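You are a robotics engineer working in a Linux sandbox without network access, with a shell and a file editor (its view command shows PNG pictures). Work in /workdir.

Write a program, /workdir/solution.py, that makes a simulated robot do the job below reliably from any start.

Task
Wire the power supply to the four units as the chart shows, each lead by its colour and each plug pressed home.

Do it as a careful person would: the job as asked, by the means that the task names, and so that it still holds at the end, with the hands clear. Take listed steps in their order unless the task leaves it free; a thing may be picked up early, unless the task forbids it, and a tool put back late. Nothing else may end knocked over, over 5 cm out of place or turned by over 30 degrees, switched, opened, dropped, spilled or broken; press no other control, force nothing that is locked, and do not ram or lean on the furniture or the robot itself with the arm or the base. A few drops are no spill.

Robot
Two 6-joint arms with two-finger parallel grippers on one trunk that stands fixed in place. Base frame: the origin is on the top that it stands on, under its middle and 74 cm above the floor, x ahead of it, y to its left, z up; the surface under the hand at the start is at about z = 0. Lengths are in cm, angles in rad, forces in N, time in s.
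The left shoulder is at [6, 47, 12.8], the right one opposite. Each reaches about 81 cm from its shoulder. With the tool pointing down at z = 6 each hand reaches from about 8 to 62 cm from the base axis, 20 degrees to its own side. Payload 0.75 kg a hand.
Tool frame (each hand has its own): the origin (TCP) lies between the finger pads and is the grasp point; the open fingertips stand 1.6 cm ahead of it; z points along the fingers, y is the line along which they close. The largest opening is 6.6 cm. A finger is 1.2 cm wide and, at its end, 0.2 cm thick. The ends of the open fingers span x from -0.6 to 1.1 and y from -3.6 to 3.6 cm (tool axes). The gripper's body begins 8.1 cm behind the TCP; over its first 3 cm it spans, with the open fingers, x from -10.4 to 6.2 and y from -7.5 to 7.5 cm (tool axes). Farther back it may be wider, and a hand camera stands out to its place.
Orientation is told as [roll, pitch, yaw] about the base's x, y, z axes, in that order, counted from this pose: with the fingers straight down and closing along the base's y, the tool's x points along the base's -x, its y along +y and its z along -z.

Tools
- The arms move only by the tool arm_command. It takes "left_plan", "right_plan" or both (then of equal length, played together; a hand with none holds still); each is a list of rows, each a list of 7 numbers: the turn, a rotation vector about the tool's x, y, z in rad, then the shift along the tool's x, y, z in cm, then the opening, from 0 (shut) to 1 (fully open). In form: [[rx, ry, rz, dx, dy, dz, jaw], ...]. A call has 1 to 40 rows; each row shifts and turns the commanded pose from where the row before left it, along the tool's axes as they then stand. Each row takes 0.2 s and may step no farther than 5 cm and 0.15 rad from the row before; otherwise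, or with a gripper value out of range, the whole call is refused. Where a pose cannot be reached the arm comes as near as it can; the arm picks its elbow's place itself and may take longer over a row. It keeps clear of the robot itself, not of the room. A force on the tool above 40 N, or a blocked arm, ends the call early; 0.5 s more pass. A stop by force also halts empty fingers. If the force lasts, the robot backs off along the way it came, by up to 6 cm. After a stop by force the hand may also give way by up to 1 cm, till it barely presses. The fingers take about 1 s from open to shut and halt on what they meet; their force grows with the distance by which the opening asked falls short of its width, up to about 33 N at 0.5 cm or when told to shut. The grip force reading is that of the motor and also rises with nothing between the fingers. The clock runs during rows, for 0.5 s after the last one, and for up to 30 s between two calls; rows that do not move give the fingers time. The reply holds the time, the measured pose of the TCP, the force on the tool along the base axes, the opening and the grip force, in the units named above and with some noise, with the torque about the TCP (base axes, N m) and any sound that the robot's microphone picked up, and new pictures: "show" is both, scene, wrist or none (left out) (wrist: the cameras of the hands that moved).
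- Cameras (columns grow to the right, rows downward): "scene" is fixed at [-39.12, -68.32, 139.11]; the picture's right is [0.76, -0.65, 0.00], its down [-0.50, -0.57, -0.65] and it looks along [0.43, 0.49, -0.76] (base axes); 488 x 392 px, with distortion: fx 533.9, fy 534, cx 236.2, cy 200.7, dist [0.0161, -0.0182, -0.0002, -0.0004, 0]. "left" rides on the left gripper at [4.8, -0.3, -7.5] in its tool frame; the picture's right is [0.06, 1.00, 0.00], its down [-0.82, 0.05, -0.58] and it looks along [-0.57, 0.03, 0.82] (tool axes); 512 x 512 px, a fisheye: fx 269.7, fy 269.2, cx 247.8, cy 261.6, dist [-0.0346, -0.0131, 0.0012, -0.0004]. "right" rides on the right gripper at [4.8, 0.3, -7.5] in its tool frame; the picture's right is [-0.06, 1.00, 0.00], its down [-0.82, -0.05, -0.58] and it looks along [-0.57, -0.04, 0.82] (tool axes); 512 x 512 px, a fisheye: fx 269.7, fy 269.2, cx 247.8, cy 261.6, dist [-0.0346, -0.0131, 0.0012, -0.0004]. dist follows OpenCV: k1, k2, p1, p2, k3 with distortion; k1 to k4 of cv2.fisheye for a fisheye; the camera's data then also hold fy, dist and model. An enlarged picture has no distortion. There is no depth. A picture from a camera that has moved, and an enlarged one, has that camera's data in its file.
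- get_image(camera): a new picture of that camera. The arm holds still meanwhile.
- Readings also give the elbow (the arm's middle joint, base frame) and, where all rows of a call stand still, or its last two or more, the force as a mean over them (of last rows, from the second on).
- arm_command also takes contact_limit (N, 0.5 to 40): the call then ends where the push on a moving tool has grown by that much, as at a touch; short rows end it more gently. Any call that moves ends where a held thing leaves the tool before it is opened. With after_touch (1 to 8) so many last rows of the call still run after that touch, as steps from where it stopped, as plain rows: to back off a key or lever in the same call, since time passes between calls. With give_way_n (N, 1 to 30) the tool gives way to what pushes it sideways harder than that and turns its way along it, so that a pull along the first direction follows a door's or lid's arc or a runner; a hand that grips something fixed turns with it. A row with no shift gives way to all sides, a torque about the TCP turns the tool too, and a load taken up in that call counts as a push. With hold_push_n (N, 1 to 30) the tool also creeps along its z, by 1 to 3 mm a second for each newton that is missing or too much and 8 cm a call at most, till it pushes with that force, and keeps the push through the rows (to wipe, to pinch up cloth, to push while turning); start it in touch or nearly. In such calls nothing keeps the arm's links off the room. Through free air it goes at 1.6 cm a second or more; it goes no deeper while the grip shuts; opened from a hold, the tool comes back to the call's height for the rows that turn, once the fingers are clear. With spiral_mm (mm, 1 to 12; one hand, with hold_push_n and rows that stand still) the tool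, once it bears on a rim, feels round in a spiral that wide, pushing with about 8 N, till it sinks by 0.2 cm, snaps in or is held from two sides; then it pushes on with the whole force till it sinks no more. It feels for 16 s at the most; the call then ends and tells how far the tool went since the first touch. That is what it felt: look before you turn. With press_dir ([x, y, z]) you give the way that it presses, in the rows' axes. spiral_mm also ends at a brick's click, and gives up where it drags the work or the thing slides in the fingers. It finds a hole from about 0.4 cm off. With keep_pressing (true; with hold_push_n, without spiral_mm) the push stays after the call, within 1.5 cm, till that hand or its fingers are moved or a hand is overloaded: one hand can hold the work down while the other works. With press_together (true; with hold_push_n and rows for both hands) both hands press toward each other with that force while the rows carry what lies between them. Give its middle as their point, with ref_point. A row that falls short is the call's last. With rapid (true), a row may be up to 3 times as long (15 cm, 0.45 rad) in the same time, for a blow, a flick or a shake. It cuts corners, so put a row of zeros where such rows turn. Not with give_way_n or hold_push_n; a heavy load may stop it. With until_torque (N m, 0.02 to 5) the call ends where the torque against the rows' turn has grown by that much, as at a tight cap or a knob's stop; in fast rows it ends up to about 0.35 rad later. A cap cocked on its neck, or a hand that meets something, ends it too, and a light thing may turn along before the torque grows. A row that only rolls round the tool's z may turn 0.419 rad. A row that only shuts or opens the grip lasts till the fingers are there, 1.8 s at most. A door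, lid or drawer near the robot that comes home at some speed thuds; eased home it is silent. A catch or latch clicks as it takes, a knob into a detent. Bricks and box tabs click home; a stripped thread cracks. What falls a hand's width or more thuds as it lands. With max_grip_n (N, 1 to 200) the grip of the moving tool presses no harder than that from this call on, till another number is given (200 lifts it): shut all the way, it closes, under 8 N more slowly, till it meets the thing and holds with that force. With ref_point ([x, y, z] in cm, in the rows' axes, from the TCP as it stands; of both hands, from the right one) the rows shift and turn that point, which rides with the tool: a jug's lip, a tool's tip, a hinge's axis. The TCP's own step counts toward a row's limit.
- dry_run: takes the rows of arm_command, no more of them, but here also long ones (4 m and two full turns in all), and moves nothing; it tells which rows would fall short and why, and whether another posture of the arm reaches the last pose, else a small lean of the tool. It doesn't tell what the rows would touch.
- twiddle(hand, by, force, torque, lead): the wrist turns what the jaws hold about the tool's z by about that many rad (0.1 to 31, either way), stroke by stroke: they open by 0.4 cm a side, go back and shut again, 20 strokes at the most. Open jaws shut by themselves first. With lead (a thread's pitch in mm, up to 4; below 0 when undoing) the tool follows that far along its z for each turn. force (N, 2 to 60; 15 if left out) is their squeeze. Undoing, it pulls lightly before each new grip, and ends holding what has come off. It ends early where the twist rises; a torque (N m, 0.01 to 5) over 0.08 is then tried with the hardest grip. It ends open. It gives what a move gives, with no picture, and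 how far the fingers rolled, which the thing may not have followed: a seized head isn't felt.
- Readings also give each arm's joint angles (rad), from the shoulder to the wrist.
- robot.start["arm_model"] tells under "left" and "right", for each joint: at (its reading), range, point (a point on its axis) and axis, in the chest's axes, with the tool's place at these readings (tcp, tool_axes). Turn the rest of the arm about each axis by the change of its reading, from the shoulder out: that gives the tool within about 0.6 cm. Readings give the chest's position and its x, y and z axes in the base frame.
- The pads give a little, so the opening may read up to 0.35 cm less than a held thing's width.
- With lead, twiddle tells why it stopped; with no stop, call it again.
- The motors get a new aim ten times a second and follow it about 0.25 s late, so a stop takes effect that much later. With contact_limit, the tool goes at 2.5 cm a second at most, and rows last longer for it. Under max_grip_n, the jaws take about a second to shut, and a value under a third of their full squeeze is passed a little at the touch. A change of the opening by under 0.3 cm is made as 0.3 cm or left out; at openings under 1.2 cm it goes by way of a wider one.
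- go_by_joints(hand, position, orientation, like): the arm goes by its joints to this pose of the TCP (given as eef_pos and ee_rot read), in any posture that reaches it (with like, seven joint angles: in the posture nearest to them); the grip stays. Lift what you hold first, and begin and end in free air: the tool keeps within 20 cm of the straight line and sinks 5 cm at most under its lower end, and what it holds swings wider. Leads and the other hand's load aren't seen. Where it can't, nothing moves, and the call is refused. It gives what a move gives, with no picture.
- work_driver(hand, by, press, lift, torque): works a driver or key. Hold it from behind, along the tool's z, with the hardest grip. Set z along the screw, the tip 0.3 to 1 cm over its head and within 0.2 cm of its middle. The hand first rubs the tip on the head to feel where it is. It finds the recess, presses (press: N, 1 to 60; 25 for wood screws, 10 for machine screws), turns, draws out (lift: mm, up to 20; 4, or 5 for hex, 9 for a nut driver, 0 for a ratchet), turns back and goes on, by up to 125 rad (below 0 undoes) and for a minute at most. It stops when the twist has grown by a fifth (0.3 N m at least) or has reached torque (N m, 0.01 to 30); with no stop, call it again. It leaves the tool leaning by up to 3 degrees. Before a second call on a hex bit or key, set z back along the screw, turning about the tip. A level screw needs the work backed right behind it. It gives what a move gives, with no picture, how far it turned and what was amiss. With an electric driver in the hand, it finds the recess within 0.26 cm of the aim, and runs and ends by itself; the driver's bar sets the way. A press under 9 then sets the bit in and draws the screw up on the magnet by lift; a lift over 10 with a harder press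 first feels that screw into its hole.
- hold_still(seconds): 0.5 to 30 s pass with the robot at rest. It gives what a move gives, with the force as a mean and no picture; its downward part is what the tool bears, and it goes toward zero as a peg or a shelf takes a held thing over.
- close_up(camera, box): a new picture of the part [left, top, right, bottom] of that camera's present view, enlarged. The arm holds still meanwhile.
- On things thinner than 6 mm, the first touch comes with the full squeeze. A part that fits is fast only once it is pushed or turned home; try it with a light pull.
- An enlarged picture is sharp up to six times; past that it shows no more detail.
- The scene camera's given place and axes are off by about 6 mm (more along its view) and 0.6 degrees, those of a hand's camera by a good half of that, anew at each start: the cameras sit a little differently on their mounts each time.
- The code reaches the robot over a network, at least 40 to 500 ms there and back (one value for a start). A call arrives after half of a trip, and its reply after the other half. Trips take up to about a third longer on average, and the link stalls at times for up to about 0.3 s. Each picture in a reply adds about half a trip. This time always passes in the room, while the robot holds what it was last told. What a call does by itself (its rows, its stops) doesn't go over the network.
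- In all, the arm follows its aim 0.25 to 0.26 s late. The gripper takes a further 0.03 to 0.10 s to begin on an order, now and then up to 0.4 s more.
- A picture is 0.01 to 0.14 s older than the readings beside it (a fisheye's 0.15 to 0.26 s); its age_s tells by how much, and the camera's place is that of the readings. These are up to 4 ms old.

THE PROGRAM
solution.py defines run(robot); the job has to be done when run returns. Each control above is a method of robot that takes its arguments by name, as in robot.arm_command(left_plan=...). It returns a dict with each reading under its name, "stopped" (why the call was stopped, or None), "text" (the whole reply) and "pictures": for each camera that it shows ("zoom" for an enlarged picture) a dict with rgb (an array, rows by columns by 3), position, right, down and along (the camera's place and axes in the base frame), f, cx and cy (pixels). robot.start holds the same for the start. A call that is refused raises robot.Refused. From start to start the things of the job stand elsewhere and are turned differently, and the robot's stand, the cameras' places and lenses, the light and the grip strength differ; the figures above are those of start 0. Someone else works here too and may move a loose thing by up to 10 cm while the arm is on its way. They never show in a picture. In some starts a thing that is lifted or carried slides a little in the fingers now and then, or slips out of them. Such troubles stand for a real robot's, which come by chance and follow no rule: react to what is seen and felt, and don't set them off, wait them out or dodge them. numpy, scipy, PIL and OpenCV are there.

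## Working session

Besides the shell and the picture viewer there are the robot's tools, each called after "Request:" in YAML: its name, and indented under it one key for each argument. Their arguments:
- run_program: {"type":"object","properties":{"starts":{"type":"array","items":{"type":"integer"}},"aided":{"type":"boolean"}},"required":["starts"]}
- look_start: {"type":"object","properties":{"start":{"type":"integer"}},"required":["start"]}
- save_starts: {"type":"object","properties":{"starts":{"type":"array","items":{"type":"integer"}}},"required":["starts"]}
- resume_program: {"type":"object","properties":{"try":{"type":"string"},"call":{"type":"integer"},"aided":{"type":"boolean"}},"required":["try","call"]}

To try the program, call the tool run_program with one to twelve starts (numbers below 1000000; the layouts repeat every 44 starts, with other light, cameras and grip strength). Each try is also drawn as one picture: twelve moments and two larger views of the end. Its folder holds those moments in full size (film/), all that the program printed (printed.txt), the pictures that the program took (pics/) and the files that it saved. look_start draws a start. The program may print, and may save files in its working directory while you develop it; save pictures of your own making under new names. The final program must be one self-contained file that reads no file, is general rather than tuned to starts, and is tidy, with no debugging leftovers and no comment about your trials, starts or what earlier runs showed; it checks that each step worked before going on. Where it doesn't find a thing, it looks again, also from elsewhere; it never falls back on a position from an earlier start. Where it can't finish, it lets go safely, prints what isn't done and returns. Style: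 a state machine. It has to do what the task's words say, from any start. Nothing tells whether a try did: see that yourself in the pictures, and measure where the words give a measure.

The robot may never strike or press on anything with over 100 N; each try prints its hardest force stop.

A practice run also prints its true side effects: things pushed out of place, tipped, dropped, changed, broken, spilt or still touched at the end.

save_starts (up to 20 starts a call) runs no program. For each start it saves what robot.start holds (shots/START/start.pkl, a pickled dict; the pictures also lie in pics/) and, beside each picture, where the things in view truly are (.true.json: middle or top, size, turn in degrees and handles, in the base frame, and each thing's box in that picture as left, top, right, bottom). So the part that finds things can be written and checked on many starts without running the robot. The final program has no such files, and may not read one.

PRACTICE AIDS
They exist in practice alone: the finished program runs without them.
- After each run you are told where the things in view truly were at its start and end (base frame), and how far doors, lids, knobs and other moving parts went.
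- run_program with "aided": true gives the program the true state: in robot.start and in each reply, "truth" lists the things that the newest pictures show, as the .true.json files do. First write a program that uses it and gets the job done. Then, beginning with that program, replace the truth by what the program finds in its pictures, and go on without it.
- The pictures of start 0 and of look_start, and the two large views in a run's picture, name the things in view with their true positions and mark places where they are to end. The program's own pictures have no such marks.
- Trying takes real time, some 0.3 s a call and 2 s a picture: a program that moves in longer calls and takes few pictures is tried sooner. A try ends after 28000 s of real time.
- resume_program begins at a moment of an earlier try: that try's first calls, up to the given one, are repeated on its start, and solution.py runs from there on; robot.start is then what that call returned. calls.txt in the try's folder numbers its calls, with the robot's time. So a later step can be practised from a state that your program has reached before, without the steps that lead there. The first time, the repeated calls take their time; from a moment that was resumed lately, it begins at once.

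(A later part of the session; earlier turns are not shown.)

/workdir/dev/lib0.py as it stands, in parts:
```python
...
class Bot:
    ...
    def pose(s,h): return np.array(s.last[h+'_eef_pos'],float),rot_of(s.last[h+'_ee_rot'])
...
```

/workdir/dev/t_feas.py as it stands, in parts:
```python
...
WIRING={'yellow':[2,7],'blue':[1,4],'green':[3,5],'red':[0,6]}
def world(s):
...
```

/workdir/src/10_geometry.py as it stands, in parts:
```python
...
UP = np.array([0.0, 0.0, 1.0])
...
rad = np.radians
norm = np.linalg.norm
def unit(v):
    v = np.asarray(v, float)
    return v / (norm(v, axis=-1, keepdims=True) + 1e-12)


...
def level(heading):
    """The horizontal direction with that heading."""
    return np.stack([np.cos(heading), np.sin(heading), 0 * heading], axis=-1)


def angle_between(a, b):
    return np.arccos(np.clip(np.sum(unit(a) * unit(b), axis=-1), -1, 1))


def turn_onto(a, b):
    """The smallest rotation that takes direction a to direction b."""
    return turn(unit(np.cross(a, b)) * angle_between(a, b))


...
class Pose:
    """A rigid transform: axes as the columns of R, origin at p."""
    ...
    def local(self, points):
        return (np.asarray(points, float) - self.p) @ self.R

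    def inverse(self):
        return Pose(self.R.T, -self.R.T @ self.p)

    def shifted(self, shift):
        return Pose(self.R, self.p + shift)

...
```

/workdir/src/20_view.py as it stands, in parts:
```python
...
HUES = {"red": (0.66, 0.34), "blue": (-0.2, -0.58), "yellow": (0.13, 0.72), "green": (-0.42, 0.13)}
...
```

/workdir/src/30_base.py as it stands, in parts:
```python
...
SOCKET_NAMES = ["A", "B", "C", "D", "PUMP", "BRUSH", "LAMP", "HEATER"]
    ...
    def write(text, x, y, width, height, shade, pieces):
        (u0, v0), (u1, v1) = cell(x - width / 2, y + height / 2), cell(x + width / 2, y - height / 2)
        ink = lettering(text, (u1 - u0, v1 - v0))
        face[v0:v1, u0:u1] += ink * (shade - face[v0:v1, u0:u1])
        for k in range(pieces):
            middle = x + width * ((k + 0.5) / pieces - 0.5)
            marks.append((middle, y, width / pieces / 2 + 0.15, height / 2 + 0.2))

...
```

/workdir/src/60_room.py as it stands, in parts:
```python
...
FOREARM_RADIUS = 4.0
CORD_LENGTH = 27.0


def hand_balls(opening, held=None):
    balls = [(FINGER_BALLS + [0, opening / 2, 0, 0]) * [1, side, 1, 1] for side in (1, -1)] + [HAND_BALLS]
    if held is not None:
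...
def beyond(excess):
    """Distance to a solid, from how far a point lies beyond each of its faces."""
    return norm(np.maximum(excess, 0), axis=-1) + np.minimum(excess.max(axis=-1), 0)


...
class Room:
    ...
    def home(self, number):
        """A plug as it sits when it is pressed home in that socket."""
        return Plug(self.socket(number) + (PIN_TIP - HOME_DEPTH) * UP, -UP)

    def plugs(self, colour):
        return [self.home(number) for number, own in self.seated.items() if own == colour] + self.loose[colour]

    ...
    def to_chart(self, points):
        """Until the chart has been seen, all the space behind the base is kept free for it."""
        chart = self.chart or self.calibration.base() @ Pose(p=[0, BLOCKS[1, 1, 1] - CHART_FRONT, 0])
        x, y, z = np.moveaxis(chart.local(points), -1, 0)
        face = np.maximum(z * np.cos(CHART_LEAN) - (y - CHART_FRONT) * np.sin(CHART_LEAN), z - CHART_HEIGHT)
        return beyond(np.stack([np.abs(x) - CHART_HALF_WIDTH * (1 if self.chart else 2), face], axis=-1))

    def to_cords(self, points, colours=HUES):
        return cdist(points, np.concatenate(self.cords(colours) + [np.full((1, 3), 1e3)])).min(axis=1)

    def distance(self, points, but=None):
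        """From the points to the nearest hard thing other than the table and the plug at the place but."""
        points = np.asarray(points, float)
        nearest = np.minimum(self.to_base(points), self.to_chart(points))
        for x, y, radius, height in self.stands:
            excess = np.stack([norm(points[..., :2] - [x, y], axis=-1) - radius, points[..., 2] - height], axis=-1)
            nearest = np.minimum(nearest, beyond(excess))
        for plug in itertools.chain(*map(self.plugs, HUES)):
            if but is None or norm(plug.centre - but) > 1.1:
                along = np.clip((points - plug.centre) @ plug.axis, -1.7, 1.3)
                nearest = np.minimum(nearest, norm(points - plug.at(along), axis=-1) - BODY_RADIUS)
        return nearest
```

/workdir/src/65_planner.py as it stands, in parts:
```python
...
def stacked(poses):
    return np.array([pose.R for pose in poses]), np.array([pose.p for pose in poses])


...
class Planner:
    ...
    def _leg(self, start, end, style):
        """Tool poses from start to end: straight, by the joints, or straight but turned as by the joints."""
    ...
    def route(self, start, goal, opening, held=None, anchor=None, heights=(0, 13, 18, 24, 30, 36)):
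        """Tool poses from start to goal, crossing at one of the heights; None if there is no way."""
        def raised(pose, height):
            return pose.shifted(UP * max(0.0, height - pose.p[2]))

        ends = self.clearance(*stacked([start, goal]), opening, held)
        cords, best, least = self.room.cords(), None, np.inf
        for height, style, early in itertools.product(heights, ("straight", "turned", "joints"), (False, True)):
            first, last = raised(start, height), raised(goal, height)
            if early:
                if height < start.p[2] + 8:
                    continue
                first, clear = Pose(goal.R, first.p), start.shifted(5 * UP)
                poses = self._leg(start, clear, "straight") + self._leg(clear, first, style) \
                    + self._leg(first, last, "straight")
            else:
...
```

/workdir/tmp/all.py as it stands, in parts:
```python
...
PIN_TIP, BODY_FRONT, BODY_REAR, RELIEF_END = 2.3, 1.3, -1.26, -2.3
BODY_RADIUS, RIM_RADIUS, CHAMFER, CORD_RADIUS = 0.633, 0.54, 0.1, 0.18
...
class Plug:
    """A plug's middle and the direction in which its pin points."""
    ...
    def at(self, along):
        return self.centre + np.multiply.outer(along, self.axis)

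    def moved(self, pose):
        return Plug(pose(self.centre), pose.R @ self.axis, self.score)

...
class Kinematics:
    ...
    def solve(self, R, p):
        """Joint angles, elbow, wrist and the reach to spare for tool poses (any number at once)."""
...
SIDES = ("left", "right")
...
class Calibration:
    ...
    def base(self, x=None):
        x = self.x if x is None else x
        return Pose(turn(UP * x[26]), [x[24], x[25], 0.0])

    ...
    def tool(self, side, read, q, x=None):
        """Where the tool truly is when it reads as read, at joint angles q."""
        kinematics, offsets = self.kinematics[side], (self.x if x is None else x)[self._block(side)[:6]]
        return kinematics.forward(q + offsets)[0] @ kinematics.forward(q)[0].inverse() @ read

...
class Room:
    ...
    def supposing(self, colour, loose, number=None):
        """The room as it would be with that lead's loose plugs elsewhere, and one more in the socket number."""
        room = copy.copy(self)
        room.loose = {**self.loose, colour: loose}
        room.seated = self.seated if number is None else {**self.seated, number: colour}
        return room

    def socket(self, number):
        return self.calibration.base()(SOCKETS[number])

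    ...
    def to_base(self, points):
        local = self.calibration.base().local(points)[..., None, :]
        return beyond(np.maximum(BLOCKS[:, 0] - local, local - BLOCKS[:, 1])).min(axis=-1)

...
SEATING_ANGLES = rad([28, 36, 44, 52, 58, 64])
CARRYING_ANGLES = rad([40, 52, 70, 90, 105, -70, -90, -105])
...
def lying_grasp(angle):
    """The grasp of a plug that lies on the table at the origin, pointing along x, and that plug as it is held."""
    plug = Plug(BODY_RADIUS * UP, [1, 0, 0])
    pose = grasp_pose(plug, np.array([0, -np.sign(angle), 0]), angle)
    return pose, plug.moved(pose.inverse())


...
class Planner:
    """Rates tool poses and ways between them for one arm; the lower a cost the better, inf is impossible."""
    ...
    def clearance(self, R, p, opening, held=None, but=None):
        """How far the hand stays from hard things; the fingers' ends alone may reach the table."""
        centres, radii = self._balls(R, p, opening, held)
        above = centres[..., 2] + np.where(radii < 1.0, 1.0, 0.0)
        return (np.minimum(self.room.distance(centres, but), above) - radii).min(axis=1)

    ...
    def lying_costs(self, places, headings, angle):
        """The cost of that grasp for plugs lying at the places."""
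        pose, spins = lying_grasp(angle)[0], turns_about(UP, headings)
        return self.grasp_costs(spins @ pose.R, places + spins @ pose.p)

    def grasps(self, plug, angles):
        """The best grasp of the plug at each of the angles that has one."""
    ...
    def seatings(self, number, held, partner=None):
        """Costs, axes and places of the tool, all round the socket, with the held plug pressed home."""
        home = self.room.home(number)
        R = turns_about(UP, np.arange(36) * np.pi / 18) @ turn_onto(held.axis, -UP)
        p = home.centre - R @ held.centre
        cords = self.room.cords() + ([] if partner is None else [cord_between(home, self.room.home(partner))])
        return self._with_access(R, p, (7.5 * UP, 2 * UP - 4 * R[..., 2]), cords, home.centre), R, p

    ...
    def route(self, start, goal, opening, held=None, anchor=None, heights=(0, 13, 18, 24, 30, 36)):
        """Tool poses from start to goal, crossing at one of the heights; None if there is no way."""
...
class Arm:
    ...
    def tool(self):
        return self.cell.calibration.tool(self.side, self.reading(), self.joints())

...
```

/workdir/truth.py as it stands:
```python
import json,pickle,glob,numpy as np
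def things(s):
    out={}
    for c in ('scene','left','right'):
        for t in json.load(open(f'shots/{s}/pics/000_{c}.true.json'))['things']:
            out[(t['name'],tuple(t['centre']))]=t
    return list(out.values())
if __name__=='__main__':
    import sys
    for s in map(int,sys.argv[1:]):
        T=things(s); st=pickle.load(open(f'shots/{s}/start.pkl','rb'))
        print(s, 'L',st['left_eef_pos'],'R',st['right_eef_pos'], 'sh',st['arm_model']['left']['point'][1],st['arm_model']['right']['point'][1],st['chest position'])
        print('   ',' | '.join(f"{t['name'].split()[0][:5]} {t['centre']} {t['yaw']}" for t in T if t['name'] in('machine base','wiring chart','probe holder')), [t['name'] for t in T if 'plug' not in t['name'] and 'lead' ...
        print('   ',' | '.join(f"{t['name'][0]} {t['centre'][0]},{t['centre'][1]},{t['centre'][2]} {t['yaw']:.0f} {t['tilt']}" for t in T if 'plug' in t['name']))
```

```bash
cd /workdir && sed -n 1,135p src/65_planner.py && cat dev/t_feas.py | head -16
```

```text
# ---------------------------------------------------------------- planning for one arm

# A grasp's angle lies between the fingers and the plug's pin, which then points to the camera's side.
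SEATING_ANGLES = rad([28, 36, 44, 52, 58, 64])
CARRYING_ANGLES = rad([40, 52, 70, 90, 105, -70, -90, -105])
FINGERTIP, PINCH_OPENING, APPROACH = 1.6, 2.6, 7.0
TETHER = 20.0
Grasp = namedtuple("Grasp", "cost pose angle")


def stacked(poses):
    return np.array([pose.R for pose in poses]), np.array([pose.p for pose in poses])


def grasp_pose(plug, closing, angle):
    """The tool round the plug, closing about along the given line, as deep as the table lets the fingers go."""
    y = unit(closing - (closing @ plug.axis) * plug.axis)
    if abs(plug.axis[2]) < 0.6 and abs(y[2]) < 0.2:
        flat = unit(np.cross(UP, plug.axis))
        y = flat * np.sign(flat @ y)
    z = np.cos(angle) * plug.axis + np.sin(angle) * np.cross(plug.axis, y)
    R = np.column_stack([np.cross(y, z), y, z])
    middle = plug.at(-0.15)
    lowest = middle[2] + min(-0.6 * R[2, 0], 0.8 * R[2, 0]) - abs(y[2]) * PINCH_OPENING / 2
    depth = np.clip((lowest + 0.1) / max(-z[2], 0.1), 0.0, 0.55)
    return Pose(R, middle - (FINGERTIP - depth) * z)


def lying_grasp(angle):
    """The grasp of a plug that lies on the table at the origin, pointing along x, and that plug as it is held."""
    plug = Plug(BODY_RADIUS * UP, [1, 0, 0])
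    pose = grasp_pose(plug, np.array([0, -np.sign(angle), 0]), angle)
    return pose, plug.moved(pose.inverse())


def seating_pose(held, plug, turned):
    """The tool's pose, near the axes turned, that puts the held plug (tool frame) where plug is."""
    R = turn_onto(turned @ held.axis, plug.axis) @ turned
    return Pose(R, plug.centre - R @ held.centre)


class Planner:
    """Rates tool poses and ways between them for one arm; the lower a cost the better, inf is impossible."""

    def __init__(self, room, kinematics):
        self.room, self.kinematics = room, kinematics

    def strain(self, R, p):
        q, _, _, spare = self.kinematics.solve(R, p)
        to_limit = np.minimum(q - self.kinematics.low, self.kinematics.high - q).min(axis=-1)
        slack = np.stack([(spare - 1.2) / 6, (to_limit - 0.08) / 0.3, (q[..., 4] - 0.2) / 0.4])
        return np.where(slack.min(axis=0) > 0, np.sum(np.clip(1 - slack, 0, 1) ** 2, axis=0), np.inf)

    def _balls(self, R, p, opening, held):
        balls = hand_balls(opening, held)
        _, elbow, wrist, _ = self.kinematics.solve(R, p)
        forearm = wrist[:, None] + np.array([0.2, 0.4, 0.6, 0.8])[:, None] * (elbow - wrist)[:, None]
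        centres = np.concatenate([p[:, None] + np.einsum("nij,bj->nbi", R, balls[:, :3]), forearm], axis=1)
        return centres, np.r_[balls[:, 3], [FOREARM_RADIUS] * 4]

    def clearance(self, R, p, opening, held=None, but=None):
        """How far the hand stays from hard things; the fingers' ends alone may reach the table."""
        centres, radii = self._balls(R, p, opening, held)
        above = centres[..., 2] + np.where(radii < 1.0, 1.0, 0.0)
        return (np.minimum(self.room.distance(centres, but), above) - radii).min(axis=1)

    def brushing(self, R, p, opening, cords):
        """Roughly how many cm of the cords the hand would push aside."""
        raised = np.concatenate([cord[cord[:, 2] > 1.5] for cord in cords] + [np.zeros((0, 3))])
        if not len(raised):
            return np.zeros(len(p))
        centres, radii = self._balls(R, p, opening, None)
        gaps = (cdist(centres.reshape(-1, 3), raised).reshape(len(p), -1, len(raised)) - radii[:, None]).min(axis=1)
        return np.clip(1 - gaps / 2, 0, 1.5).sum(axis=1)

    def cost(self, R, p, opening=PINCH_OPENING, cords=(), but=None, room=0.25):
        total = self.strain(R, p)
        able = np.isfinite(total)
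        if able.any():
            spare = self.clearance(R[able], p[able], opening, but=but) - room
            total[able] += np.where(spare > 0, 1 / (0.3 + np.clip(spare, 0, 3)), np.inf) \
                + 0.15 * self.brushing(R[able], p[able], opening, cords)
        return total

    def _with_access(self, R, p, shifts, cords, but):
        """The cost of poses that the hand also has to reach from the shifted ones."""
        costs = self.cost(R, p, cords=cords, but=but)
        for shift in shifts:
            able = np.isfinite(costs)
            if able.any():
                costs[able] += 0.3 * self.cost(R[able], (p + shift)[able], cords=cords, but=but)
        return costs

    def grasp_costs(self, R, p, but=None):
        return self._with_access(R, p, (-APPROACH * R[..., 2], 5 * UP), self.room.cords(), but)

    def lying_costs(self, places, headings, angle):
        """The cost of that grasp for plugs lying at the places."""
        pose, spins = lying_grasp(angle)[0], turns_about(UP, headings)
        return self.grasp_costs(spins @ pose.R, places + spins @ pose.p)

    def grasps(self, plug, angles):
        """The best grasp of the plug at each of the angles that has one."""
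        flat, other = across(plug.axis)
        closings = [np.cos(a) * flat + np.sin(a) * other for a in np.arange(24) * np.pi / 12]
        found = []
        for angle in angles:
            poses = [grasp_pose(plug, closing, angle) for closing in closings]
            R, p = stacked(poses)
            depth = FINGERTIP - np.sum((plug.centre - p) * R[..., 2], axis=1)
            lowest = p[:, 2] + FINGERTIP * R[:, 2, 2] - np.abs(R[:, 2, 1]) * PINCH_OPENING / 2
            usable = (lowest > -0.2) & (depth > -0.1) & (R[:, 2, 2] < -0.35)
            costs = np.where(usable, self.grasp_costs(R, p, plug.centre) + 2 * np.abs(R[:, 2, 1]), np.inf)
            if np.isfinite(costs.min()):
                found.append(Grasp(costs.min(), poses[costs.argmin()], angle))
        return found

    def seatings(self, number, held, partner=None):
        """Costs, axes and places of the tool, all round the socket, with the held plug pressed home."""
        home = self.room.home(number)
        R = turns_about(UP, np.arange(36) * np.pi / 18) @ turn_onto(held.axis, -UP)
        p = home.centre - R @ held.centre
        cords = self.room.cords() + ([] if partner is None else [cord_between(home, self.room.home(partner))])
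        return self._with_access(R, p, (7.5 * UP, 2 * UP - 4 * R[..., 2]), cords, home.centre), R, p

    def _leg(self, start, end, style):
        """Tool poses from start to end: straight, by the joints, or straight but turned as by the joints."""
        q0, q1 = (self.kinematics.solve(pose.R, pose.p)[0] for pose in (start, end))
        offset = start.offset_to(end)
        count = int(max(norm(offset[:3]) / 3, norm(offset[3:]) / 0.13,
                        0 if style == "straight" else np.abs(q1 - q0).max() / 0.13)) + 1
        shares = np.arange(1, count + 1) / count
        if style == "straight":
exec(open('/workdir/dev/load.py').read())
from truth import things
WIRING={'yellow':[2,7],'blue':[1,4],'green':[3,5],'red':[0,6]}
def world(s):
    st=pickle.load(open(f'/workdir/shots/{s}/start.pkl','rb')); cell=Cell(Fake(st)); T=things(s)
    by=lambda n:[t for t in T if t['name']==n]
    if by('machine base'): base=base_pose(by('machine base')[0])
    else:
        h=base_pose(by('probe holder')[0]); base=h@Pose(p=[-45.4,1.15,0])
    cell.calibration.place_base(base,.1)
    cell.room.chart=base_pose(by('wiring chart')[0]) if by('wiring chart') else base@Pose(p=[0,24,0])
    for c in HUES: cell.room.loose[c]=[Plug(t['centre'],level(rad(t['yaw']+90))) for t in by(c+' plug')]
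    return cell
if __name__=='__main__':
  for s in map(int,sys.argv[1:]):
    cell=world(s); room=cell.room; t0=time.time()
```

```bash
cd /workdir && cat > dev/t_map.py <<'E'
exec(open('/workdir/dev/t_feas.py').read().split("if __name__")[0])
cell=world(int(sys.argv[1])); n=int(sys.argv[2]); side=sys.argv[3]
room=cell.room.supposing('yellow',[],n); room.loose={c:[] for c in HUES}
P=Planner(room,cell.arms[side].kinematics); S=room.socket(n)
for angles in ([52],[64],[70],[-44],[90,-90]):
  print('angles',angles,'rows: distance; cols: direction 60..300 step 20; cells: off -50,-25,0,25,50')
  for d in (10,12,14,16,18,20):
    row=''
    for a in range(60,301,20):
        pl=(S+d*level(rad(a)))*[1,1,0]
        offs=rad(np.array([-50,-25,0,25,50])+a)
        c=np.min([P.lying_costs(np.tile(pl,(5,1)),offs,rad(t)) for t in angles],axis=0)
        row+=''.join('#' if room.to_base(pl+.6*UP)<1 else '.' if not np.isfinite(x) else str(min(9,int(x))) for x in c)+' '
    print(d,row)
E
python dev/t_map.py 15 7 left
```

```text
angles [52] rows: distance; cols: direction 60..300 step 20; cells: off -50,-25,0,25,50
10 ##### ##### ##### ##### ..... ..... ..... ..... ..... ..... ..... ..... ..... 
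12 ##### ##### ##### ##### ..... ..... ..... ..... ....2 ..... ....1 ....1 ....2 
14 ##### ##### ##### 3.... 1.... ..... ..... ....1 ....2 ..... ....1 ....1 ..... 
16 ##### ##### ##### 1.... 1.... ..... ..... ....1 ....1 ....2 ....1 ....2 ...3. 
18 ##### ##### ##### 13... 1.... ..... .1..1 ....1 ....1 ....1 ....1 ...2. ...2. 
20 ##### ##### ##### 11... 11... .1... .1..1 ...1. ...11 ...11 ....1 ...2. ..... 
angles [64] rows: distance; cols: direction 60..300 step 20; cells: off -50,-25,0,25,50
10 ##### ##### ##### ##### ..... ..... ..... ..... ...1. .1.1. .1.2. .1.1. ...1. 
12 ##### ##### ##### ##### 1.... 11.11 .1.11 .1.11 .2.11 .2.1. .2..1 .1.11 .1.1. 
14 ##### ##### ##### ..... 11.11 11.11 .1.11 .1.11 .2.11 ...1. ....1 ...2. .2.2. 
16 ##### ##### ##### 1.... 11.11 11.11 .1.11 .1.11 ...11 ...1. ....1 ..... ..... 
18 ##### ##### ##### 11..2 11111 11111 11111 .1111 ..111 ..21. ..... ..... ..... 
20 ##### ##### ##### 11111 11111 .1111 11111 .111. ..111 ...12 ..... ..... ..... 
angles [70] rows: distance; cols: direction 60..300 step 20; cells: off -50,-25,0,25,50
10 ##### ##### ##### ##### ..... ..... ..1.. ..1.. ..11. .111. .12.. .122. ...1. 
12 ##### ##### ##### ##### 1.... 11.11 11.11 .1.11 .1.11 .2.1. ....1 ...22 .2.2. 
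14 ##### ##### ##### ..... 11.11 11.11 11.11 .1.11 .2.11 ...1. ....1 ..... ..... 
16 ##### ##### ##### 1.... 11111 11111 11111 .1111 ..111 ..21. ..... ..... ..... 
18 ##### ##### ##### 11231 11111 11111 11111 .1111 ..111 ...1. ..... ..... ..... 
20 ##### ##### ##### 11111 11111 .1111 11111 .111. ..112 ..... ..... ..... ..... 
angles [-44] rows: distance; cols: direction 60..300 step 20; cells: off -50,-25,0,25,50
10 ##### ##### ##### ##### ..... ..... ..... ..... ..... ..... ..... ..... ..... 
12 ##### ##### ##### ##### ..... ..... ..... ....2 ..... ..... ....3 ....2 ...22 
14 ##### ##### ##### 2.... ..... ..... ....2 ....2 ....3 .4... .2..1 ...21 ...12 
16 ##### ##### ##### 2.... ..... ....2 ...11 ...11 ...13 .3.1. .2.21 .3.11 ...1. 
18 ##### ##### ##### 13... ..... ..111 ..111 ..111 ..11. ..112 ..121 .2112 ..21. 
20 ##### ##### ##### 13... ..1.. ..111 ..111 ..112 ..11. ..112 ..111 ..11. .212. 
angles [90, -90] rows: distance; cols: direction 60..300 step 20; cells: off -50,-25,0,25,50
10 ##### ##### ##### ##### ...12 11111 11111 11111 11111 ..... ..... ..... ..... 
12 ##### ##### ##### ##### 11111 11111 11111 11111 11111 ..... ..... ..... ..... 
14 ##### ##### ##### ....1 11111 11111 11111 11111 22111 ..... ..... ..... ..... 
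16 ##### ##### ##### 11211 11111 11111 11111 11111 ..... ..... ..... ..... ..... 
18 ##### ##### ##### 11111 11111 11111 .1311 11111 ..... ..... ..... ..... ..... 
20 ##### ##### ##### 11111 11111 .3111 ..... 111.. ..... ..... ..... ..... ..... 
```

```bash
cd /workdir && cat > src/67_tactics.py <<'E'


# ---------------------------------------------------------------- planning for a lead

# With one plug held upright this high its twin hangs free, or just reaches the table; it hangs this far aside.
HANG_HEIGHT, TOUCHDOWN_HEIGHT, HANG_ASIDE = 31.0, 19.0, 6.0
Plan = namedtuple("Plan", "cost side plug grasp socket spot")
Delivery = namedtuple("Delivery", "cost seat hang landing")


def awkwardness(angle):
    """Grasps near this angle give the hand's camera the best view of pin and socket."""
    return ((angle - rad(48)) / rad(16)) ** 2


class Tactics:
    """Decides which arm takes which plug of a lead, and whether to a socket or first to a handier spot."""

    def __init__(self, room, colour, sockets):
        self.room, self.colour, self.sockets = room, colour, sockets
        self.open = [number for number in sockets if number not in room.seated]
        self.kinematics = room.calibration.kinematics
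        self.cleared = room.supposing(colour, [])
        self.landings = {number: self._landings(number) for number in self.open if len(self.open) == 2}

    def _partner(self, number):
        return sum(self.sockets) - number

    def _twin(self, plug):
        return next((other for other in self.room.plugs(self.colour) if other is not plug), None)

    def _crowding(self, places):
        """The cost of letting a plug lie at each of the places."""
        free = self.cleared.distance(places + BODY_RADIUS * UP)
        cost = 4 * np.clip(1 - (free - 3) / 4, 0, 1) ** 2 + 3 * np.clip(1 - self.cleared.to_cords(places) / 5, 0, 1)
        return np.where((free > 3) & (places[:, 0] > 5), cost, np.inf)

    def _readiness(self, room, places, headings, numbers):
        """The cost of taking a plug that lies so straight to one of the sockets; capped where that cannot be done."""
        best = np.full(len(places), 10.0)
        for kinematics, angle in itertools.product(self.kinematics.values(), SEATING_ANGLES[2:]):
            planner = Planner(room, kinematics)
            seating = min(planner.seatings(number, lying_grasp(angle)[1])[0].min() for number in numbers)
            if np.isfinite(seating):
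                best = np.minimum(best, planner.lying_costs(places, headings, angle) + seating + awkwardness(angle))
        return best

    def _landings(self, number):
        """The best spots for the twin while the first plug goes into that socket, and their costs."""
        bearings, reach = np.tile(np.arange(24) * np.pi / 12, 2), np.repeat([13.0, 15.5], 24)
        spots = self.room.socket(number) * [1, 1, 0] + reach[:, None] * level(bearings)
        costs = self._crowding(spots)
        free = np.isfinite(costs)
        skews = rad([-50, -25, 0, 25, 50])
        ready = self._readiness(self.room.supposing(self.colour, [], number), np.repeat(spots[free], 5, axis=0),
                                (bearings[free, None] + skews).ravel(), [self._partner(number)])
        costs[free] += 0.6 * ready.reshape(-1, 5).mean(axis=1)
        best = np.argsort(costs)[:8]
        return spots[best], costs[best]

    def delivery(self, side, held, number, aside):
        """The best tool pose for seating the held plug and, if its twin hangs from it, for letting that down."""
        planner = Planner(self.cleared, self.kinematics[side])
        costs, R, p = planner.seatings(number, held, self._partner(number) if len(self.open) == 1 else None)
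        best = np.argsort(costs)[:10]
        if len(self.open) == 1 or not np.isfinite(costs[best[0]]):
            return Delivery(costs[best[0]], Pose(R[best[0]], p[best[0]]), None, None)
        spots, spot_costs = self.landings[number]
        k, j = (grid.ravel() for grid in np.meshgrid(best, np.arange(len(spots))))
        hang = spots[j] - R[k] @ (held.centre + HANG_ASIDE * aside)
        total = costs[k] + spot_costs[j] + 0.3 * sum(planner.cost(R[k], hang + height * UP, room=2.0)
                                                     for height in (HANG_HEIGHT, TOUCHDOWN_HEIGHT))
        n = np.argmin(total)
        return Delivery(total[n], Pose(R[k[n]], p[k[n]]), Pose(R[k[n]], hang[n]), spots[j[n]])

    def aside(self, plug, tool):
        """The way from the plug across to its twin, in the axes of the tool that holds it."""
        twin = self._twin(plug)
        way = np.zeros(3) if twin is None else twin.centre - plug.centre
        return unit(way - (way @ plug.axis) * plug.axis) @ tool.R

    def _grasps(self, angles):
        for side, plug in itertools.product(SIDES, self.room.loose[self.colour]):
            for grasp in Planner(self.room, self.kinematics[side]).grasps(plug, angles):
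                yield side, plug, grasp

    def direct_plans(self):
        plans = []
        for (side, plug, grasp), number in itertools.product(list(self._grasps(SEATING_ANGLES)), self.open):
            delivery = self.delivery(side, plug.moved(grasp.pose.inverse()), number, self.aside(plug, grasp.pose))
            cost = grasp.cost + awkwardness(grasp.angle) + delivery.cost
            plans.append(Plan(cost, side, plug, grasp, number, None))
        return [plan for plan in plans if np.isfinite(plan.cost)]

    def _spots(self, plug):
        """Places and headings within the cord's easy reach, and the cost of laying the plug down so."""
        twin = self._twin(plug)
        anchor = (twin or plug).centre * [1, 1, 0]
        grid = np.meshgrid(np.arange(24) * np.pi / 12, [9.0, 12.0, 15.0, 18.0], rad([-75, -50, -25, 0, 25, 50, 75]))
        bearings, reach, skews = (values.ravel() for values in grid)
        places, headings = anchor + reach[:, None] * level(bearings), bearings + skews
        costs = self._crowding(places) + 0.04 * norm(places - plug.centre, axis=1) + 0.3 * np.abs(skews) \
            + 0.3 * angle_between(level(headings), plug.axis)
        best = np.argsort(costs)[:min(300, np.isfinite(costs).sum())]
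        places, headings, costs = places[best], headings[best], costs[best]
        return places, headings, costs + self._readiness(self.cleared, places, headings, self.open)

    def relay_plans(self):
        spots = {id(plug): self._spots(plug) for plug in self.room.loose[self.colour]}
        plans = []
        for side, plug, grasp in self._grasps(CARRYING_ANGLES):
            places, headings, costs = spots[id(plug)]
            planner = Planner(self.cleared, self.kinematics[side])
            costs = costs + planner.lying_costs(places, headings, grasp.angle)
            if np.isfinite(costs).any():
                k = np.argmin(costs)
                spot = Plug(places[k] + BODY_RADIUS * UP, level(headings[k]))
                plans.append(Plan(grasp.cost + costs[k], side, plug, grasp, None, spot))
        return plans
E
python - <<'E'
p='/workdir/src/60_room.py'; s=open(p).read()
s=s.replace('''        nearest = np.minimum(self.to_base(points), self.to_chart(points))
''','''        nearest = np.minimum(self.to_base(points), self.to_chart(points))
        along = self.calibration.base().local(points)[..., 0]
        nearest = np.minimum(nearest, beyond(np.stack([WORKPLACE_END - along, points[..., 2] - CLUTTER], axis=-1)))
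''')
s=s.replace('''CORD_LENGTH = 27.0
''','''CORD_LENGTH = 27.0

# This far to the right of the base's middle the bench holds things of other jobs, up to this height.
WORKPLACE_END, CLUTTER = 42.0, 10.0
''')
open(p,'w').write(s)
E
cat > dev/t_tac.py <<'E'
exec(open('/workdir/dev/t_feas.py').read().split("if __name__")[0])
rng=np.random.default_rng(0)
def desc(p): return f"{p.side[0].upper()} {np.degrees(p.grasp.angle):.0f} c{p.cost:.1f} "+(SOCKET_NAMES[p.socket] if p.socket is not None else f"relay {p.plug.centre[:2].round()}>{p.spot.centre[:2].round()}")
for s in map(int,sys.argv[1:]):
    cell=world(s); room=cell.room; t0=time.time(); print('start',s,cell.calibration.x[24:])
    for c,socks in WIRING.items():
        line=[]
        for k in range(6):
            if all(n in room.seated for n in socks): break
            T=Tactics(room,c,socks); plans=T.direct_plans() or T.relay_plans()
            if not plans: line.append('STUCK'); break
            p=min(plans,key=lambda p:p.cost); line.append(desc(p)); P=Planner(T.cleared,T.kinematics[p.side])
            held=p.plug.moved(p.grasp.pose.inverse()); up=p.grasp.pose.shifted(4*UP)
            if p.socket is None:
                room.loose[c]=[p.spot if x is p.plug else x for x in room.loose[c]]; continue
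            d=T.delivery(p.side,held,p.socket,T.aside(p.plug,p.grasp.pose))
            if d.hang is not None:
                ok=P.route(up,d.hang.shifted(HANG_HEIGHT*UP),1.2,held,heights=(HANG_HEIGHT,)) is not None
                ok2=P.route(d.hang.shifted(TOUCHDOWN_HEIGHT*UP),d.seat.shifted(7.5*UP),1.2,held) is not None
                out=d.landing-room.socket(p.socket); hd=np.arctan2(out[1],out[0])+rng.normal()*.5
                room.loose[c]=[Plug(d.landing+[*rng.normal(size=2)*1.5,.633],level(hd))]; line[-1]+=f' land{d.landing[:2].round()}'+('' if ok and ok2 else f' NOROUTE{ok,ok2}')
            else:
                ok=P.route(up,d.seat.shifted(7.5*UP),1.2,held,anchor=room.home(sum(socks)-p.socket).at(RELIEF_END)) is not None
                room.loose[c]=[]; line[-1]+='' if ok else ' NOROUTE'
            room.seated[p.socket]=c
        print('  ',c,' | '.join(line))
    print('   %.0f s'%(time.time()-t0))
E
export OMP_NUM_THREADS=1 OPENBLAS_NUM_THREADS=1; (python dev/t_tac.py 0 1 2 3 4 5 6 7 8 9 > tmp/a.txt 2>&1 & python dev/t_tac.py 10 11 12 13 14 15 16 17 18 19 > tmp/b.txt 2>&1; wait); cat tmp/a.txt tmp/b.txt
```

```text
start 0 [32.8  13.7  -1.57]
   yellow L 58 c5.2 HEATER land[ 21. -10.] | L 64 c5.8 C
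   blue L 52 c4.7 PUMP land[15. 31.] | L 64 c4.5 B
   green R 52 c6.5 D land[47. -5.] | R 52 c2.8 BRUSH
   red L 58 c5.8 A land[38. 39.] | L 58 c3.3 LAMP
   7 s
start 1 [31.2  13.8  -1.47]
   yellow L 52 c5.0 HEATER land[15. -4.] | R 52 c3.1 C
   blue L 64 c5.9 PUMP land[11. 27.] | L 64 c4.7 B
   green R 52 c7.3 D land[27. -6.] | R 90 c5.1 relay [28. -7.]>[25. -8.] | R 52 c2.5 BRUSH
   red R 52 c6.6 LAMP land[14.  2.] | L 52 c2.8 A
   7 s
start 2 [36.9  12.3  -1.61]
   yellow L 52 c5.0 HEATER land[19. 10.] | L 64 c3.8 C
   blue L 52 c4.7 PUMP land[20. 30.] | L 58 c3.3 B
   green R 52 c6.1 D land[31. -9.] | R 52 c3.1 BRUSH
   red L 64 c6.1 A land[47. 37.] | L 58 c3.5 LAMP
   7 s
start 3 [37.1  12.5  -1.57]
   yellow L 52 c6.1 HEATER land[22. 14.] | L 64 c4.1 C
   blue L 52 c4.8 PUMP land[20. 30.] | L 52 c2.4 B
   green R 52 c5.7 D land[32. -8.] | R 64 c5.8 BRUSH
   red L 64 c6.8 A land[32. 33.] | L 64 c4.4 LAMP
   6 s
start 4 [32.9  11.1  -1.61]
   yellow L 52 c5.1 HEATER land[14. -3.] | L 58 c2.9 C
   blue L 52 c5.2 PUMP land[16. 29.] NOROUTE(False, True) | L 58 c3.1 B
   green R 52 c6.7 D land[ 27. -10.] | R 58 c3.1 BRUSH
   red R 58 c6.9 LAMP land[15.  0.] | L 58 c3.4 A
   5 s
start 5 [33.36 13.51 -1.55]
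   yellow L 52 c5.0 HEATER land[ 22. -10.] | R 64 c6.4 C
   blue L 52 c4.8 PUMP land[16. 31.] | L 64 c4.1 B
   green R 52 c5.6 D land[28. -7.] | R 64 c5.7 BRUSH
   red R 52 c6.3 LAMP land[16.  2.] | L 58 c2.9 A
   7 s
start 6 [32.58 19.97 -1.5 ]
   yellow L 52 c4.8 HEATER land[14.  6.] NOROUTE(False, True) | L 64 c3.4 C
   blue L 52 c4.9 PUMP land[12. 30.] NOROUTE(False, True) | L 64 c3.6 B
   green R 52 c6.1 D land[28. -0.] | L 64 c8.2 BRUSH
   red L 64 c10.0 A land[37. 46.] | L 64 c4.3 LAMP
   6 s
start 7 [29.46 20.01 -1.55]
   yellow L 52 c5.3 HEATER land[11.  6.] NOROUTE(False, True) | L 52 c2.9 C
   blue L 52 c5.0 PUMP land[13. 26.] NOROUTE(False, True) | L 58 c3.6 B
   green R 52 c5.8 D land[24. -1.] | L 64 c4.9 BRUSH
   red R -105 c5.5 relay [36. -1.]>[20. -6.] | L 58 c6.1 LAMP land[11. 13.] NOROUTE(False, True) | L 90 c4.8 relay [11. 14.]>[ 8. 12.] | L 52 c2.3 A
   12 s
start 8 [25.7  13.4  -1.47]
   yellow L 64 c6.0 HEATER land[34. -8.] | R 58 c3.9 C
   blue L 64 c6.4 PUMP land[ 5. 23.] NOROUTE(False, True) | L 64 c3.8 B
   green R 52 c5.3 D land[ 32. -11.] | R 64 c5.5 BRUSH
   red L 58 c5.9 A land[26. 39.] NOROUTE(False, True) | L 64 c3.7 LAMP
   7 s
start 9 [36.31 14.11 -1.64]
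   yellow L 52 c4.8 HEATER land[17.  0.] | R 58 c3.0 C
   blue L 52 c4.7 PUMP land[20. 32.] | L 64 c4.5 B
   green L 52 c7.0 BRUSH land[19. 25.] NOROUTE(False, True) | L 64 c6.5 D
   red R 58 c6.8 LAMP land[19.  3.] | L 64 c3.8 A
   7 s
start 10 [33.9  13.8  -1.57]
   yellow L 52 c5.1 HEATER land[17. 12.] NOROUTE(False, True) | L 64 c5.2 C
   blue L 52 c4.8 PUMP land[17. 31.] | L 64 c4.6 B
   green R 52 c5.7 D land[28. -7.] | L 64 c7.1 BRUSH
   red L 64 c7.1 A land[28. 35.] | L 64 c4.3 LAMP
   6 s
start 11 [29.4   8.3  -1.61]
   yellow L 52 c6.2 HEATER land[13.  2.] | R 58 c3.6 C
   blue L 52 c4.7 PUMP land[12. 26.] | L 64 c3.9 B
   green R 52 c5.2 D land[ 35. -17.] | R 64 c4.7 BRUSH
   red R 52 c6.3 LAMP land[12. -3.] | L 52 c2.8 A
   7 s
start 12 [30.   14.6  -1.57]
   yellow L 52 c5.1 HEATER land[14.  8.] | L 64 c4.1 C
   blue L 52 c4.8 PUMP land[11. 29.] NOROUTE(False, True) | L 64 c4.2 B
   green R -90 c4.8 relay [ 32. -18.]>[ 24. -12.] | R 52 c6.4 D land[ 31. -10.] | R 64 c4.1 BRUSH
   red L 58 c5.6 A land[36. 40.] | L 58 c3.7 LAMP
   10 s
start 13 [38.7   7.4  -1.68]
   yellow L 58 c5.1 HEATER land[19. -6.] | R 58 c3.5 C
   blue L 52 c4.8 PUMP land[22. 25.] | L 52 c2.4 B
   green R 52 c5.9 D land[ 39. -18.] | R 64 c4.4 BRUSH
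   red R 64 c7.2 LAMP land[19.  5.] | L 90 c5.1 relay [21.  7.]>[16.  5.] | L 52 c2.3 A
   7 s
start 14 [33.8   9.7  -1.68]
   yellow L 64 c5.8 HEATER land[14.  4.] | L 64 c3.3 C
   blue L 52 c4.8 PUMP land[18. 28.] | L 58 c3.1 B
   green R 52 c5.1 D land[ 38. -16.] | R 64 c4.0 BRUSH
   red R 58 c6.3 LAMP land[16. -1.] | L 58 c3.3 A
   7 s
start 15 [34.9  10.4  -1.66]
   yellow L 52 c4.7 HEATER land[15. -3.] | L 64 c5.2 C
   blue L 52 c4.7 PUMP land[18. 28.] | L 64 c4.0 B
   green R 44 c7.5 BRUSH land[16. 14.] | L 52 c4.7 D
   red R 52 c5.9 LAMP land[17. -0.] | L 64 c3.7 A
   5 s
start 16 [38.5  11.   -1.68]
   yellow L 52 c6.6 HEATER land[19. -2.] | L 58 c3.0 C
   blue L 52 c4.7 PUMP land[22. 29.] | L 52 c2.7 B
   green R 90 c5.0 relay [ 41. -18.]>[ 28. -19.] | R 52 c7.2 D land[30. -7.] | R 90 c5.3 relay [33. -7.]>[27. -8.] | R 52 c2.5 BRUSH
   red R 58 c6.4 LAMP land[21.  0.] | L 90 c5.1 relay [20. -1.]>[17.  3.] | L 52 c2.3 A
   10 s
start 17 [34.   12.7  -1.59]
   yellow L 64 c6.3 HEATER land[36. -8.] | L 64 c4.7 C
   blue L 52 c5.6 PUMP land[17. 30.] | L 52 c2.5 B
   green R 52 c6.0 D land[ 35. -12.] | R 90 c5.1 relay [ 38. -13.]>[ 39. -15.] | R 52 c2.5 BRUSH
   red R 64 c7.3 LAMP land[17.  2.] | L 90 c5.1 relay [17.  3.]>[13.  5.] | L 52 c2.4 A
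   8 s
start 18 [27.4  11.8  -1.54]
   yellow L 52 c5.3 HEATER land[11.  5.] | R 64 c4.8 C
   blue L 52 c4.8 PUMP land[10. 29.] | L 52 c2.7 B
   green R 58 c7.1 D land[22. -9.] | R 64 c6.1 BRUSH
   red R 58 c8.0 LAMP land[12.  2.] | R 64 c12.9 A
   6 s
start 19 [36.8  13.5  -1.54]
   yellow L 64 c5.7 HEATER land[20. -4.] | R 58 c3.2 C
   blue L 52 c4.7 PUMP land[19. 31.] | L 64 c4.4 B
   green R 52 c5.7 D land[32. -7.] | L 64 c8.1 BRUSH
   red L 58 c5.5 A land[46. 39.] | L 58 c3.1 LAMP
   6 s
```

```bash
cd /workdir && cat > dev/t_x.py <<'E'
exec(open('/workdir/dev/t_feas.py').read().split("if __name__")[0])
for s,c in ((6,'yellow'),(7,'yellow'),(10,'yellow'),(12,'blue')):
    cell=world(s); room=cell.room; T=Tactics(room,c,WIRING[c]); p=min(T.direct_plans(),key=lambda p:p.cost)
    K=T.kinematics[p.side]; held=p.plug.moved(p.grasp.pose.inverse()); d=T.delivery(p.side,held,p.socket,T.aside(p.plug,p.grasp.pose))
    print(s,K.low,K.high,K.upper,K.fore,K.hand)
    for name,x in (('grasp',p.grasp.pose),('raised',p.grasp.pose.shifted(29*UP)),('hang',d.hang.shifted(31*UP)),('seat',d.seat)):
        q,e,w,sp=K.solve(x.R,x.p); print('  ',name,x.p,'z',x.R[:,2],'q',q,'wrist',w,round(sp,1))
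E
python dev/t_x.py
```

```text
6 [-3.05 -1.82  0.03 -3.05 -1.83 -3.05] [3.05 1.22 3.11 3.05 2.2  3.05] 30.592064330476298 30.001708284696054 19.981626560417943
   grasp [25.35 43.67  1.53] z [-0.58 -0.21 -0.79] q [-0.03  0.22  2.25  0.2   1.31  0.2 ] wrist [36.91 47.88 17.28] 29.3
   raised [25.35 43.67 30.53] z [-0.58 -0.21 -0.79] q [-0.03 -0.16  1.63  0.26  2.29  0.43] wrist [36.91 47.88 46.28] 15.0
   hang [18.9   1.75 31.8 ] z [-0.6  -0.51 -0.62] q [ 0.95  0.26  1.19  0.9   1.59 -1.42] wrist [30.96 11.87 44.1 ] 7.3
   seat [30.02 10.36  7.2 ] z [-0.6  -0.51 -0.62] q [ 0.63  0.51  1.65  0.89  1.38 -2.18] wrist [42.08 20.48 19.5 ] 15.3
7 [-3.05 -1.82  0.03 -3.05 -1.83 -3.05] [3.05 1.22 3.11 3.05 2.2  3.05] 30.591060785791658 30.002761539564982 19.972007911073938
   grasp [13.73 34.02  1.53] z [-0.56 -0.25 -0.79] q [ 0.4  -0.03  2.63  0.53  1.1   0.44] wrist [24.96 39.03 17.27] 39.5
   raised [13.73 34.02 30.53] z [-0.56 -0.25 -0.79] q [ 0.4  -0.5   1.93  0.56  2.13  1.02] wrist [24.96 39.03 46.27] 21.3
   hang [15.89  2.81 31.8 ] z [-0.51 -0.6  -0.62] q [ 1.01  0.07  1.45  0.87  1.36 -1.33] wrist [26.01 14.87 44.09] 11.5
   seat [26.26 10.68  7.2 ] z [-0.51 -0.6  -0.62] q [ 0.67  0.35  1.92  1.02  1.18 -2.17] wrist [36.38 22.74 19.49] 21.1
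10 [-3.05 -1.82  0.03 -3.05 -1.83 -3.05] [3.05 1.22 3.11 3.05 2.2  3.05] 30.58449607235666 30.002963186992044 19.97269385936709
   grasp [30.59 36.1   1.53] z [-0.53 -0.31 -0.79] q [0.13 0.32 2.07 0.4  1.32 0.44] wrist [41.24 42.25 17.27] 24.8
   raised [30.59 36.1  30.53] z [-0.53 -0.31 -0.79] q [ 0.13 -0.01  1.46  0.48  2.18  0.84] wrist [41.24 42.25 46.27] 11.8
   hang [21.07  7.59 31.8 ] z [-0.6  -0.51 -0.62] q [ 0.82  0.14  1.35  0.91  1.66 -1.54] wrist [33.13 17.7  44.1 ] 9.9
   seat [30.64  4.43  7.2 ] z [-0.6  -0.51 -0.62] q [ 0.72  0.63  1.43  0.92  1.38 -2.05] wrist [42.69 14.55 19.5 ] 11.2
12 [-3.05 -1.82  0.03 -3.05 -1.83 -3.05] [3.05 1.22 3.11 3.05 2.2  3.05] 30.59315609740191 29.994834555303008 19.97216813468182
   grasp [36.49 47.66  1.53] z [-0.61  0.11 -0.79] q [ 0.04  0.5   1.77 -0.09  1.54 -0.11] wrist [48.6  45.53 17.27] 17.7
   raised [36.49 47.66 30.53] z [-0.61  0.11 -0.79] q [ 0.04  0.25  1.12 -0.13  2.42 -0.21] wrist [48.6  45.53 46.27] 6.4
   hang [16.74 26.23 31.8 ] z [-0.39 -0.68 -0.62] q [ 0.37 -0.53  2.02  0.91  1.74 -1.61] wrist [24.61 39.86 44.09] 23.5
   seat [26.52 25.22  7.2 ] z [-0.39 -0.68 -0.62] q [ 0.28  0.12  2.29  0.95  1.23 -2.39] wrist [34.38 38.85 19.49] 30.3
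```

```bash
cd /workdir && python - <<'E'
p='/workdir/src/65_planner.py'; s=open(p).read()
old=s[s.index('        for height, style, early in itertools.product'):s.index('            R, p = stacked(poses)\n            q, _, _, spare')]
new='''        turns = (start.R, goal.R, turn_onto(start.R[:, 2], -UP) @ start.R)
        for height, style, turned in itertools.product(heights, ("straight", "turned", "joints"), turns):
            first, last = Pose(turned, raised(start, height).p), raised(goal, height)
            if turned is start.R:
                poses = self._leg(start, first, "straight") + self._leg(first, last, style)
            elif height >= start.p[2] + 8:
                clear = start.shifted(4 * UP)
                poses = self._leg(start, clear, "straight") + self._leg(clear, first, style) \\
                    + self._leg(first, last, style)
            else:
                continue
            poses = [start] + poses + self._leg(last, goal, "straight")
'''
s=s.replace(old,new)
open(p,'w').write(s)

p='/workdir/src/67_tactics.py'; s=open(p).read()
s=s.replace('''        """The cost of taking a plug that lies so straight to one of the sockets; capped where that cannot be done."""
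        best = np.full(len(places), 10.0)
        for kinematics, angle in itertools.product(self.kinematics.values(), SEATING_ANGLES[2:]):
            planner = Planner(room, kinematics)
            seating = min(planner.seatings(number, lying_grasp(angle)[1])[0].min() for number in numbers)
            if np.isfinite(seating):
                best = np.minimum(best, planner.lying_costs(places, headings, angle) + seating + awkwardness(angle))
        return best
''','''        """The cost of getting a plug that lies so into one of the sockets, straight away or by way of a relay."""
        best = np.full(len(places), 20.0)
        for planner in (Planner(room, kinematics) for kinematics in self.kinematics.values()):
            for angle in SEATING_ANGLES[2:]:
                seating = min(planner.seatings(number, lying_grasp(angle)[1])[0].min() for number in numbers)
                if np.isfinite(seating):
                    best = np.minimum(best, planner.lying_costs(places, headings, angle) + seating + awkwardness(angle))
            for angle in rad([90, -90]):
                best = np.minimum(best, planner.lying_costs(places, headings, angle) + RELAY_COST)
        return best
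''')
s=s.replace('''Plan = namedtuple(''','''RELAY_COST = 7.0
Plan = namedtuple(''')
open(p,'w').write(s)
E
export OMP_NUM_THREADS=1 OPENBLAS_NUM_THREADS=1; (python dev/t_tac.py 0 1 2 3 4 5 6 7 8 9 > tmp/a.txt 2>&1 & python dev/t_tac.py 10 11 12 13 14 15 16 17 18 19 > tmp/b.txt 2>&1; wait); cat tmp/a.txt tmp/b.txt | grep -E "NOROUTE|STUCK|Error| s$" | cut -c1-200 | tr '\n' ';'
```

```text
   8 s;   8 s;   8 s;   8 s;   5 s;   8 s;   8 s;   yellow L 52 c5.1 HEATER land[12.  2.] NOROUTE(False, True) | L 52 c2.9 C;   red R -105 c5.5 relay [36. -1.]>[20. -6.] | L 58 c5.6 LAMP land[11. 13.] NOROUTE(False, True) | L 90 c4.8 relay [11. 14.]>[ 8. 12.] | L 52 c2.3 A;   11 s;   red L 58 c5.7 A land[26. 39.] NOROUTE(False, True) | L 64 c3.7 LAMP;   9 s;   green L 52 c6.3 BRUSH land[19. 25.] NOROUTE(False, True) | L 64 c6.5 D;   9 s;   8 s;   9 s;   13 s;   8 s;   8 s;   8 s;   13 s;   11 s;   9 s;   6 s;
```

```bash
cd /workdir && cat > dev/t_x.py <<'E'
exec(open('/workdir/dev/t_feas.py').read().split("if __name__")[0])
for s,c in ((7,'yellow'),(8,'red'),(9,'green')):
    cell=world(s); room=cell.room
    for k in WIRING:
        if k==c: break
        room.loose[k]=[]; room.seated.update({n:k for n in WIRING[k]})
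    T=Tactics(room,c,WIRING[c]); p=min(T.direct_plans(),key=lambda p:p.cost)
    K=T.kinematics[p.side]; held=p.plug.moved(p.grasp.pose.inverse()); d=T.delivery(p.side,held,p.socket,T.aside(p.plug,p.grasp.pose)); P=Planner(T.cleared,K)
    print(s,p.side)
    for name,x in (('grasp',p.grasp.pose),('raised',p.grasp.pose.shifted(29*UP)),('down',Pose(turn_onto(p.grasp.pose.R[:,2],-UP)@p.grasp.pose.R,p.grasp.pose.p+29*UP)),('hang',d.hang.shifted(31*UP)),('seat',d.seat)):
        q,e,w,sp=K.solve(x.R,x.p); print('  ',name,x.p,'z',x.R[:,2],'q',q,'wrist',w,round(sp,1),P.clearance(x.R[None],x.p[None],1.2,held))
E
python dev/t_x.py
```

```text
7 left
   grasp [13.73 34.02  1.53] z [-0.56 -0.25 -0.79] q [ 0.4  -0.03  2.63  0.53  1.1   0.44] wrist [24.96 39.03 17.27] 39.5 [0.73]
   raised [13.73 34.02 30.53] z [-0.56 -0.25 -0.79] q [ 0.4  -0.5   1.93  0.56  2.13  1.02] wrist [24.96 39.03 46.27] 21.3 [13.83]
   down [13.73 34.02 30.53] z [ 0.  0. -1.] q [ 1.03 -0.64  1.87  0.    1.91  1.45] wrist [13.73 34.02 50.5 ] 20.0 [13.14]
   hang [17.44 -0.92 31.8 ] z [-0.51 -0.6  -0.62] q [ 1.03  0.21  1.26  0.86  1.38 -1.28] wrist [27.55 11.13 44.09] 8.3 [13.72]
   seat [26.26 10.68  7.2 ] z [-0.51 -0.6  -0.62] q [ 0.67  0.35  1.92  1.02  1.18 -2.17] wrist [36.38 22.74 19.49] 21.1 [-0.5]
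8 left
   grasp [10.9  -4.17  1.59] z [-0.53  0.06 -0.85] q [1.28 0.83 1.08 0.51 1.48 1.06] wrist [21.43 -5.28 18.53] 5.8 [1.03]
   raised [10.9  -4.17 30.59] z [-0.53  0.06 -0.85] q [1.28 0.81 0.2  0.68 2.25 1.58] wrist [21.43 -5.28 47.53] -4.1 [6.5]
   down [10.9  -4.17 30.59] z [ 0. -0. -1.] q [1.47 0.74 0.2  0.   2.21 1.37] wrist [10.9  -4.17 50.56] -3.2 [3.28]
   hang [31.46 41.68 31.71] z [ 0.29 -0.8  -0.53] q [-0.49 -0.45  2.02  1.01  1.69 -1.65] wrist [25.66 57.6  42.29] 23.6 [17.56]
   seat [29.83 24.66  7.11] z [ 0.29 -0.8  -0.53] q [ 0.34 -0.09  2.67  1.84  0.75 -2.5 ] wrist [24.04 40.57 17.69] 40.8 [-0.5]
9 left
   grasp [15.51 -9.84  1.53] z [-0.55 -0.28 -0.79] q [1.19 0.88 1.03 0.7  1.25 1.42] wrist [26.47 -4.26 17.27] 5.2 [1.02]
   raised [15.51 -9.84 30.53] z [-0.55 -0.28 -0.79] q [1.19 0.83 0.2  0.72 1.94 1.99] wrist [26.47 -4.26 46.27] -3.9 [12.81]
   down [15.51 -9.84 30.53] z [ 0.  0. -1.] q [1.4  0.8  0.2  0.   2.15 1.88] wrist [15.51 -9.84 50.5 ] -8.3 [7.66]
   hang [19.45 31.48 31.8 ] z [ 0.78 -0.14 -0.62] q [ 1.73 -0.77  2.15 -0.91  1.67  1.41] wrist [ 3.96 34.21 44.09] 26.7 [15.9]
   seat [31.84 17.82  7.2 ] z [ 0.78 -0.14 -0.62] q [ 1.2   0.09  2.33 -1.43  0.75  2.17] wrist [16.34 20.55 19.49] 31.4 [-0.5]
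```

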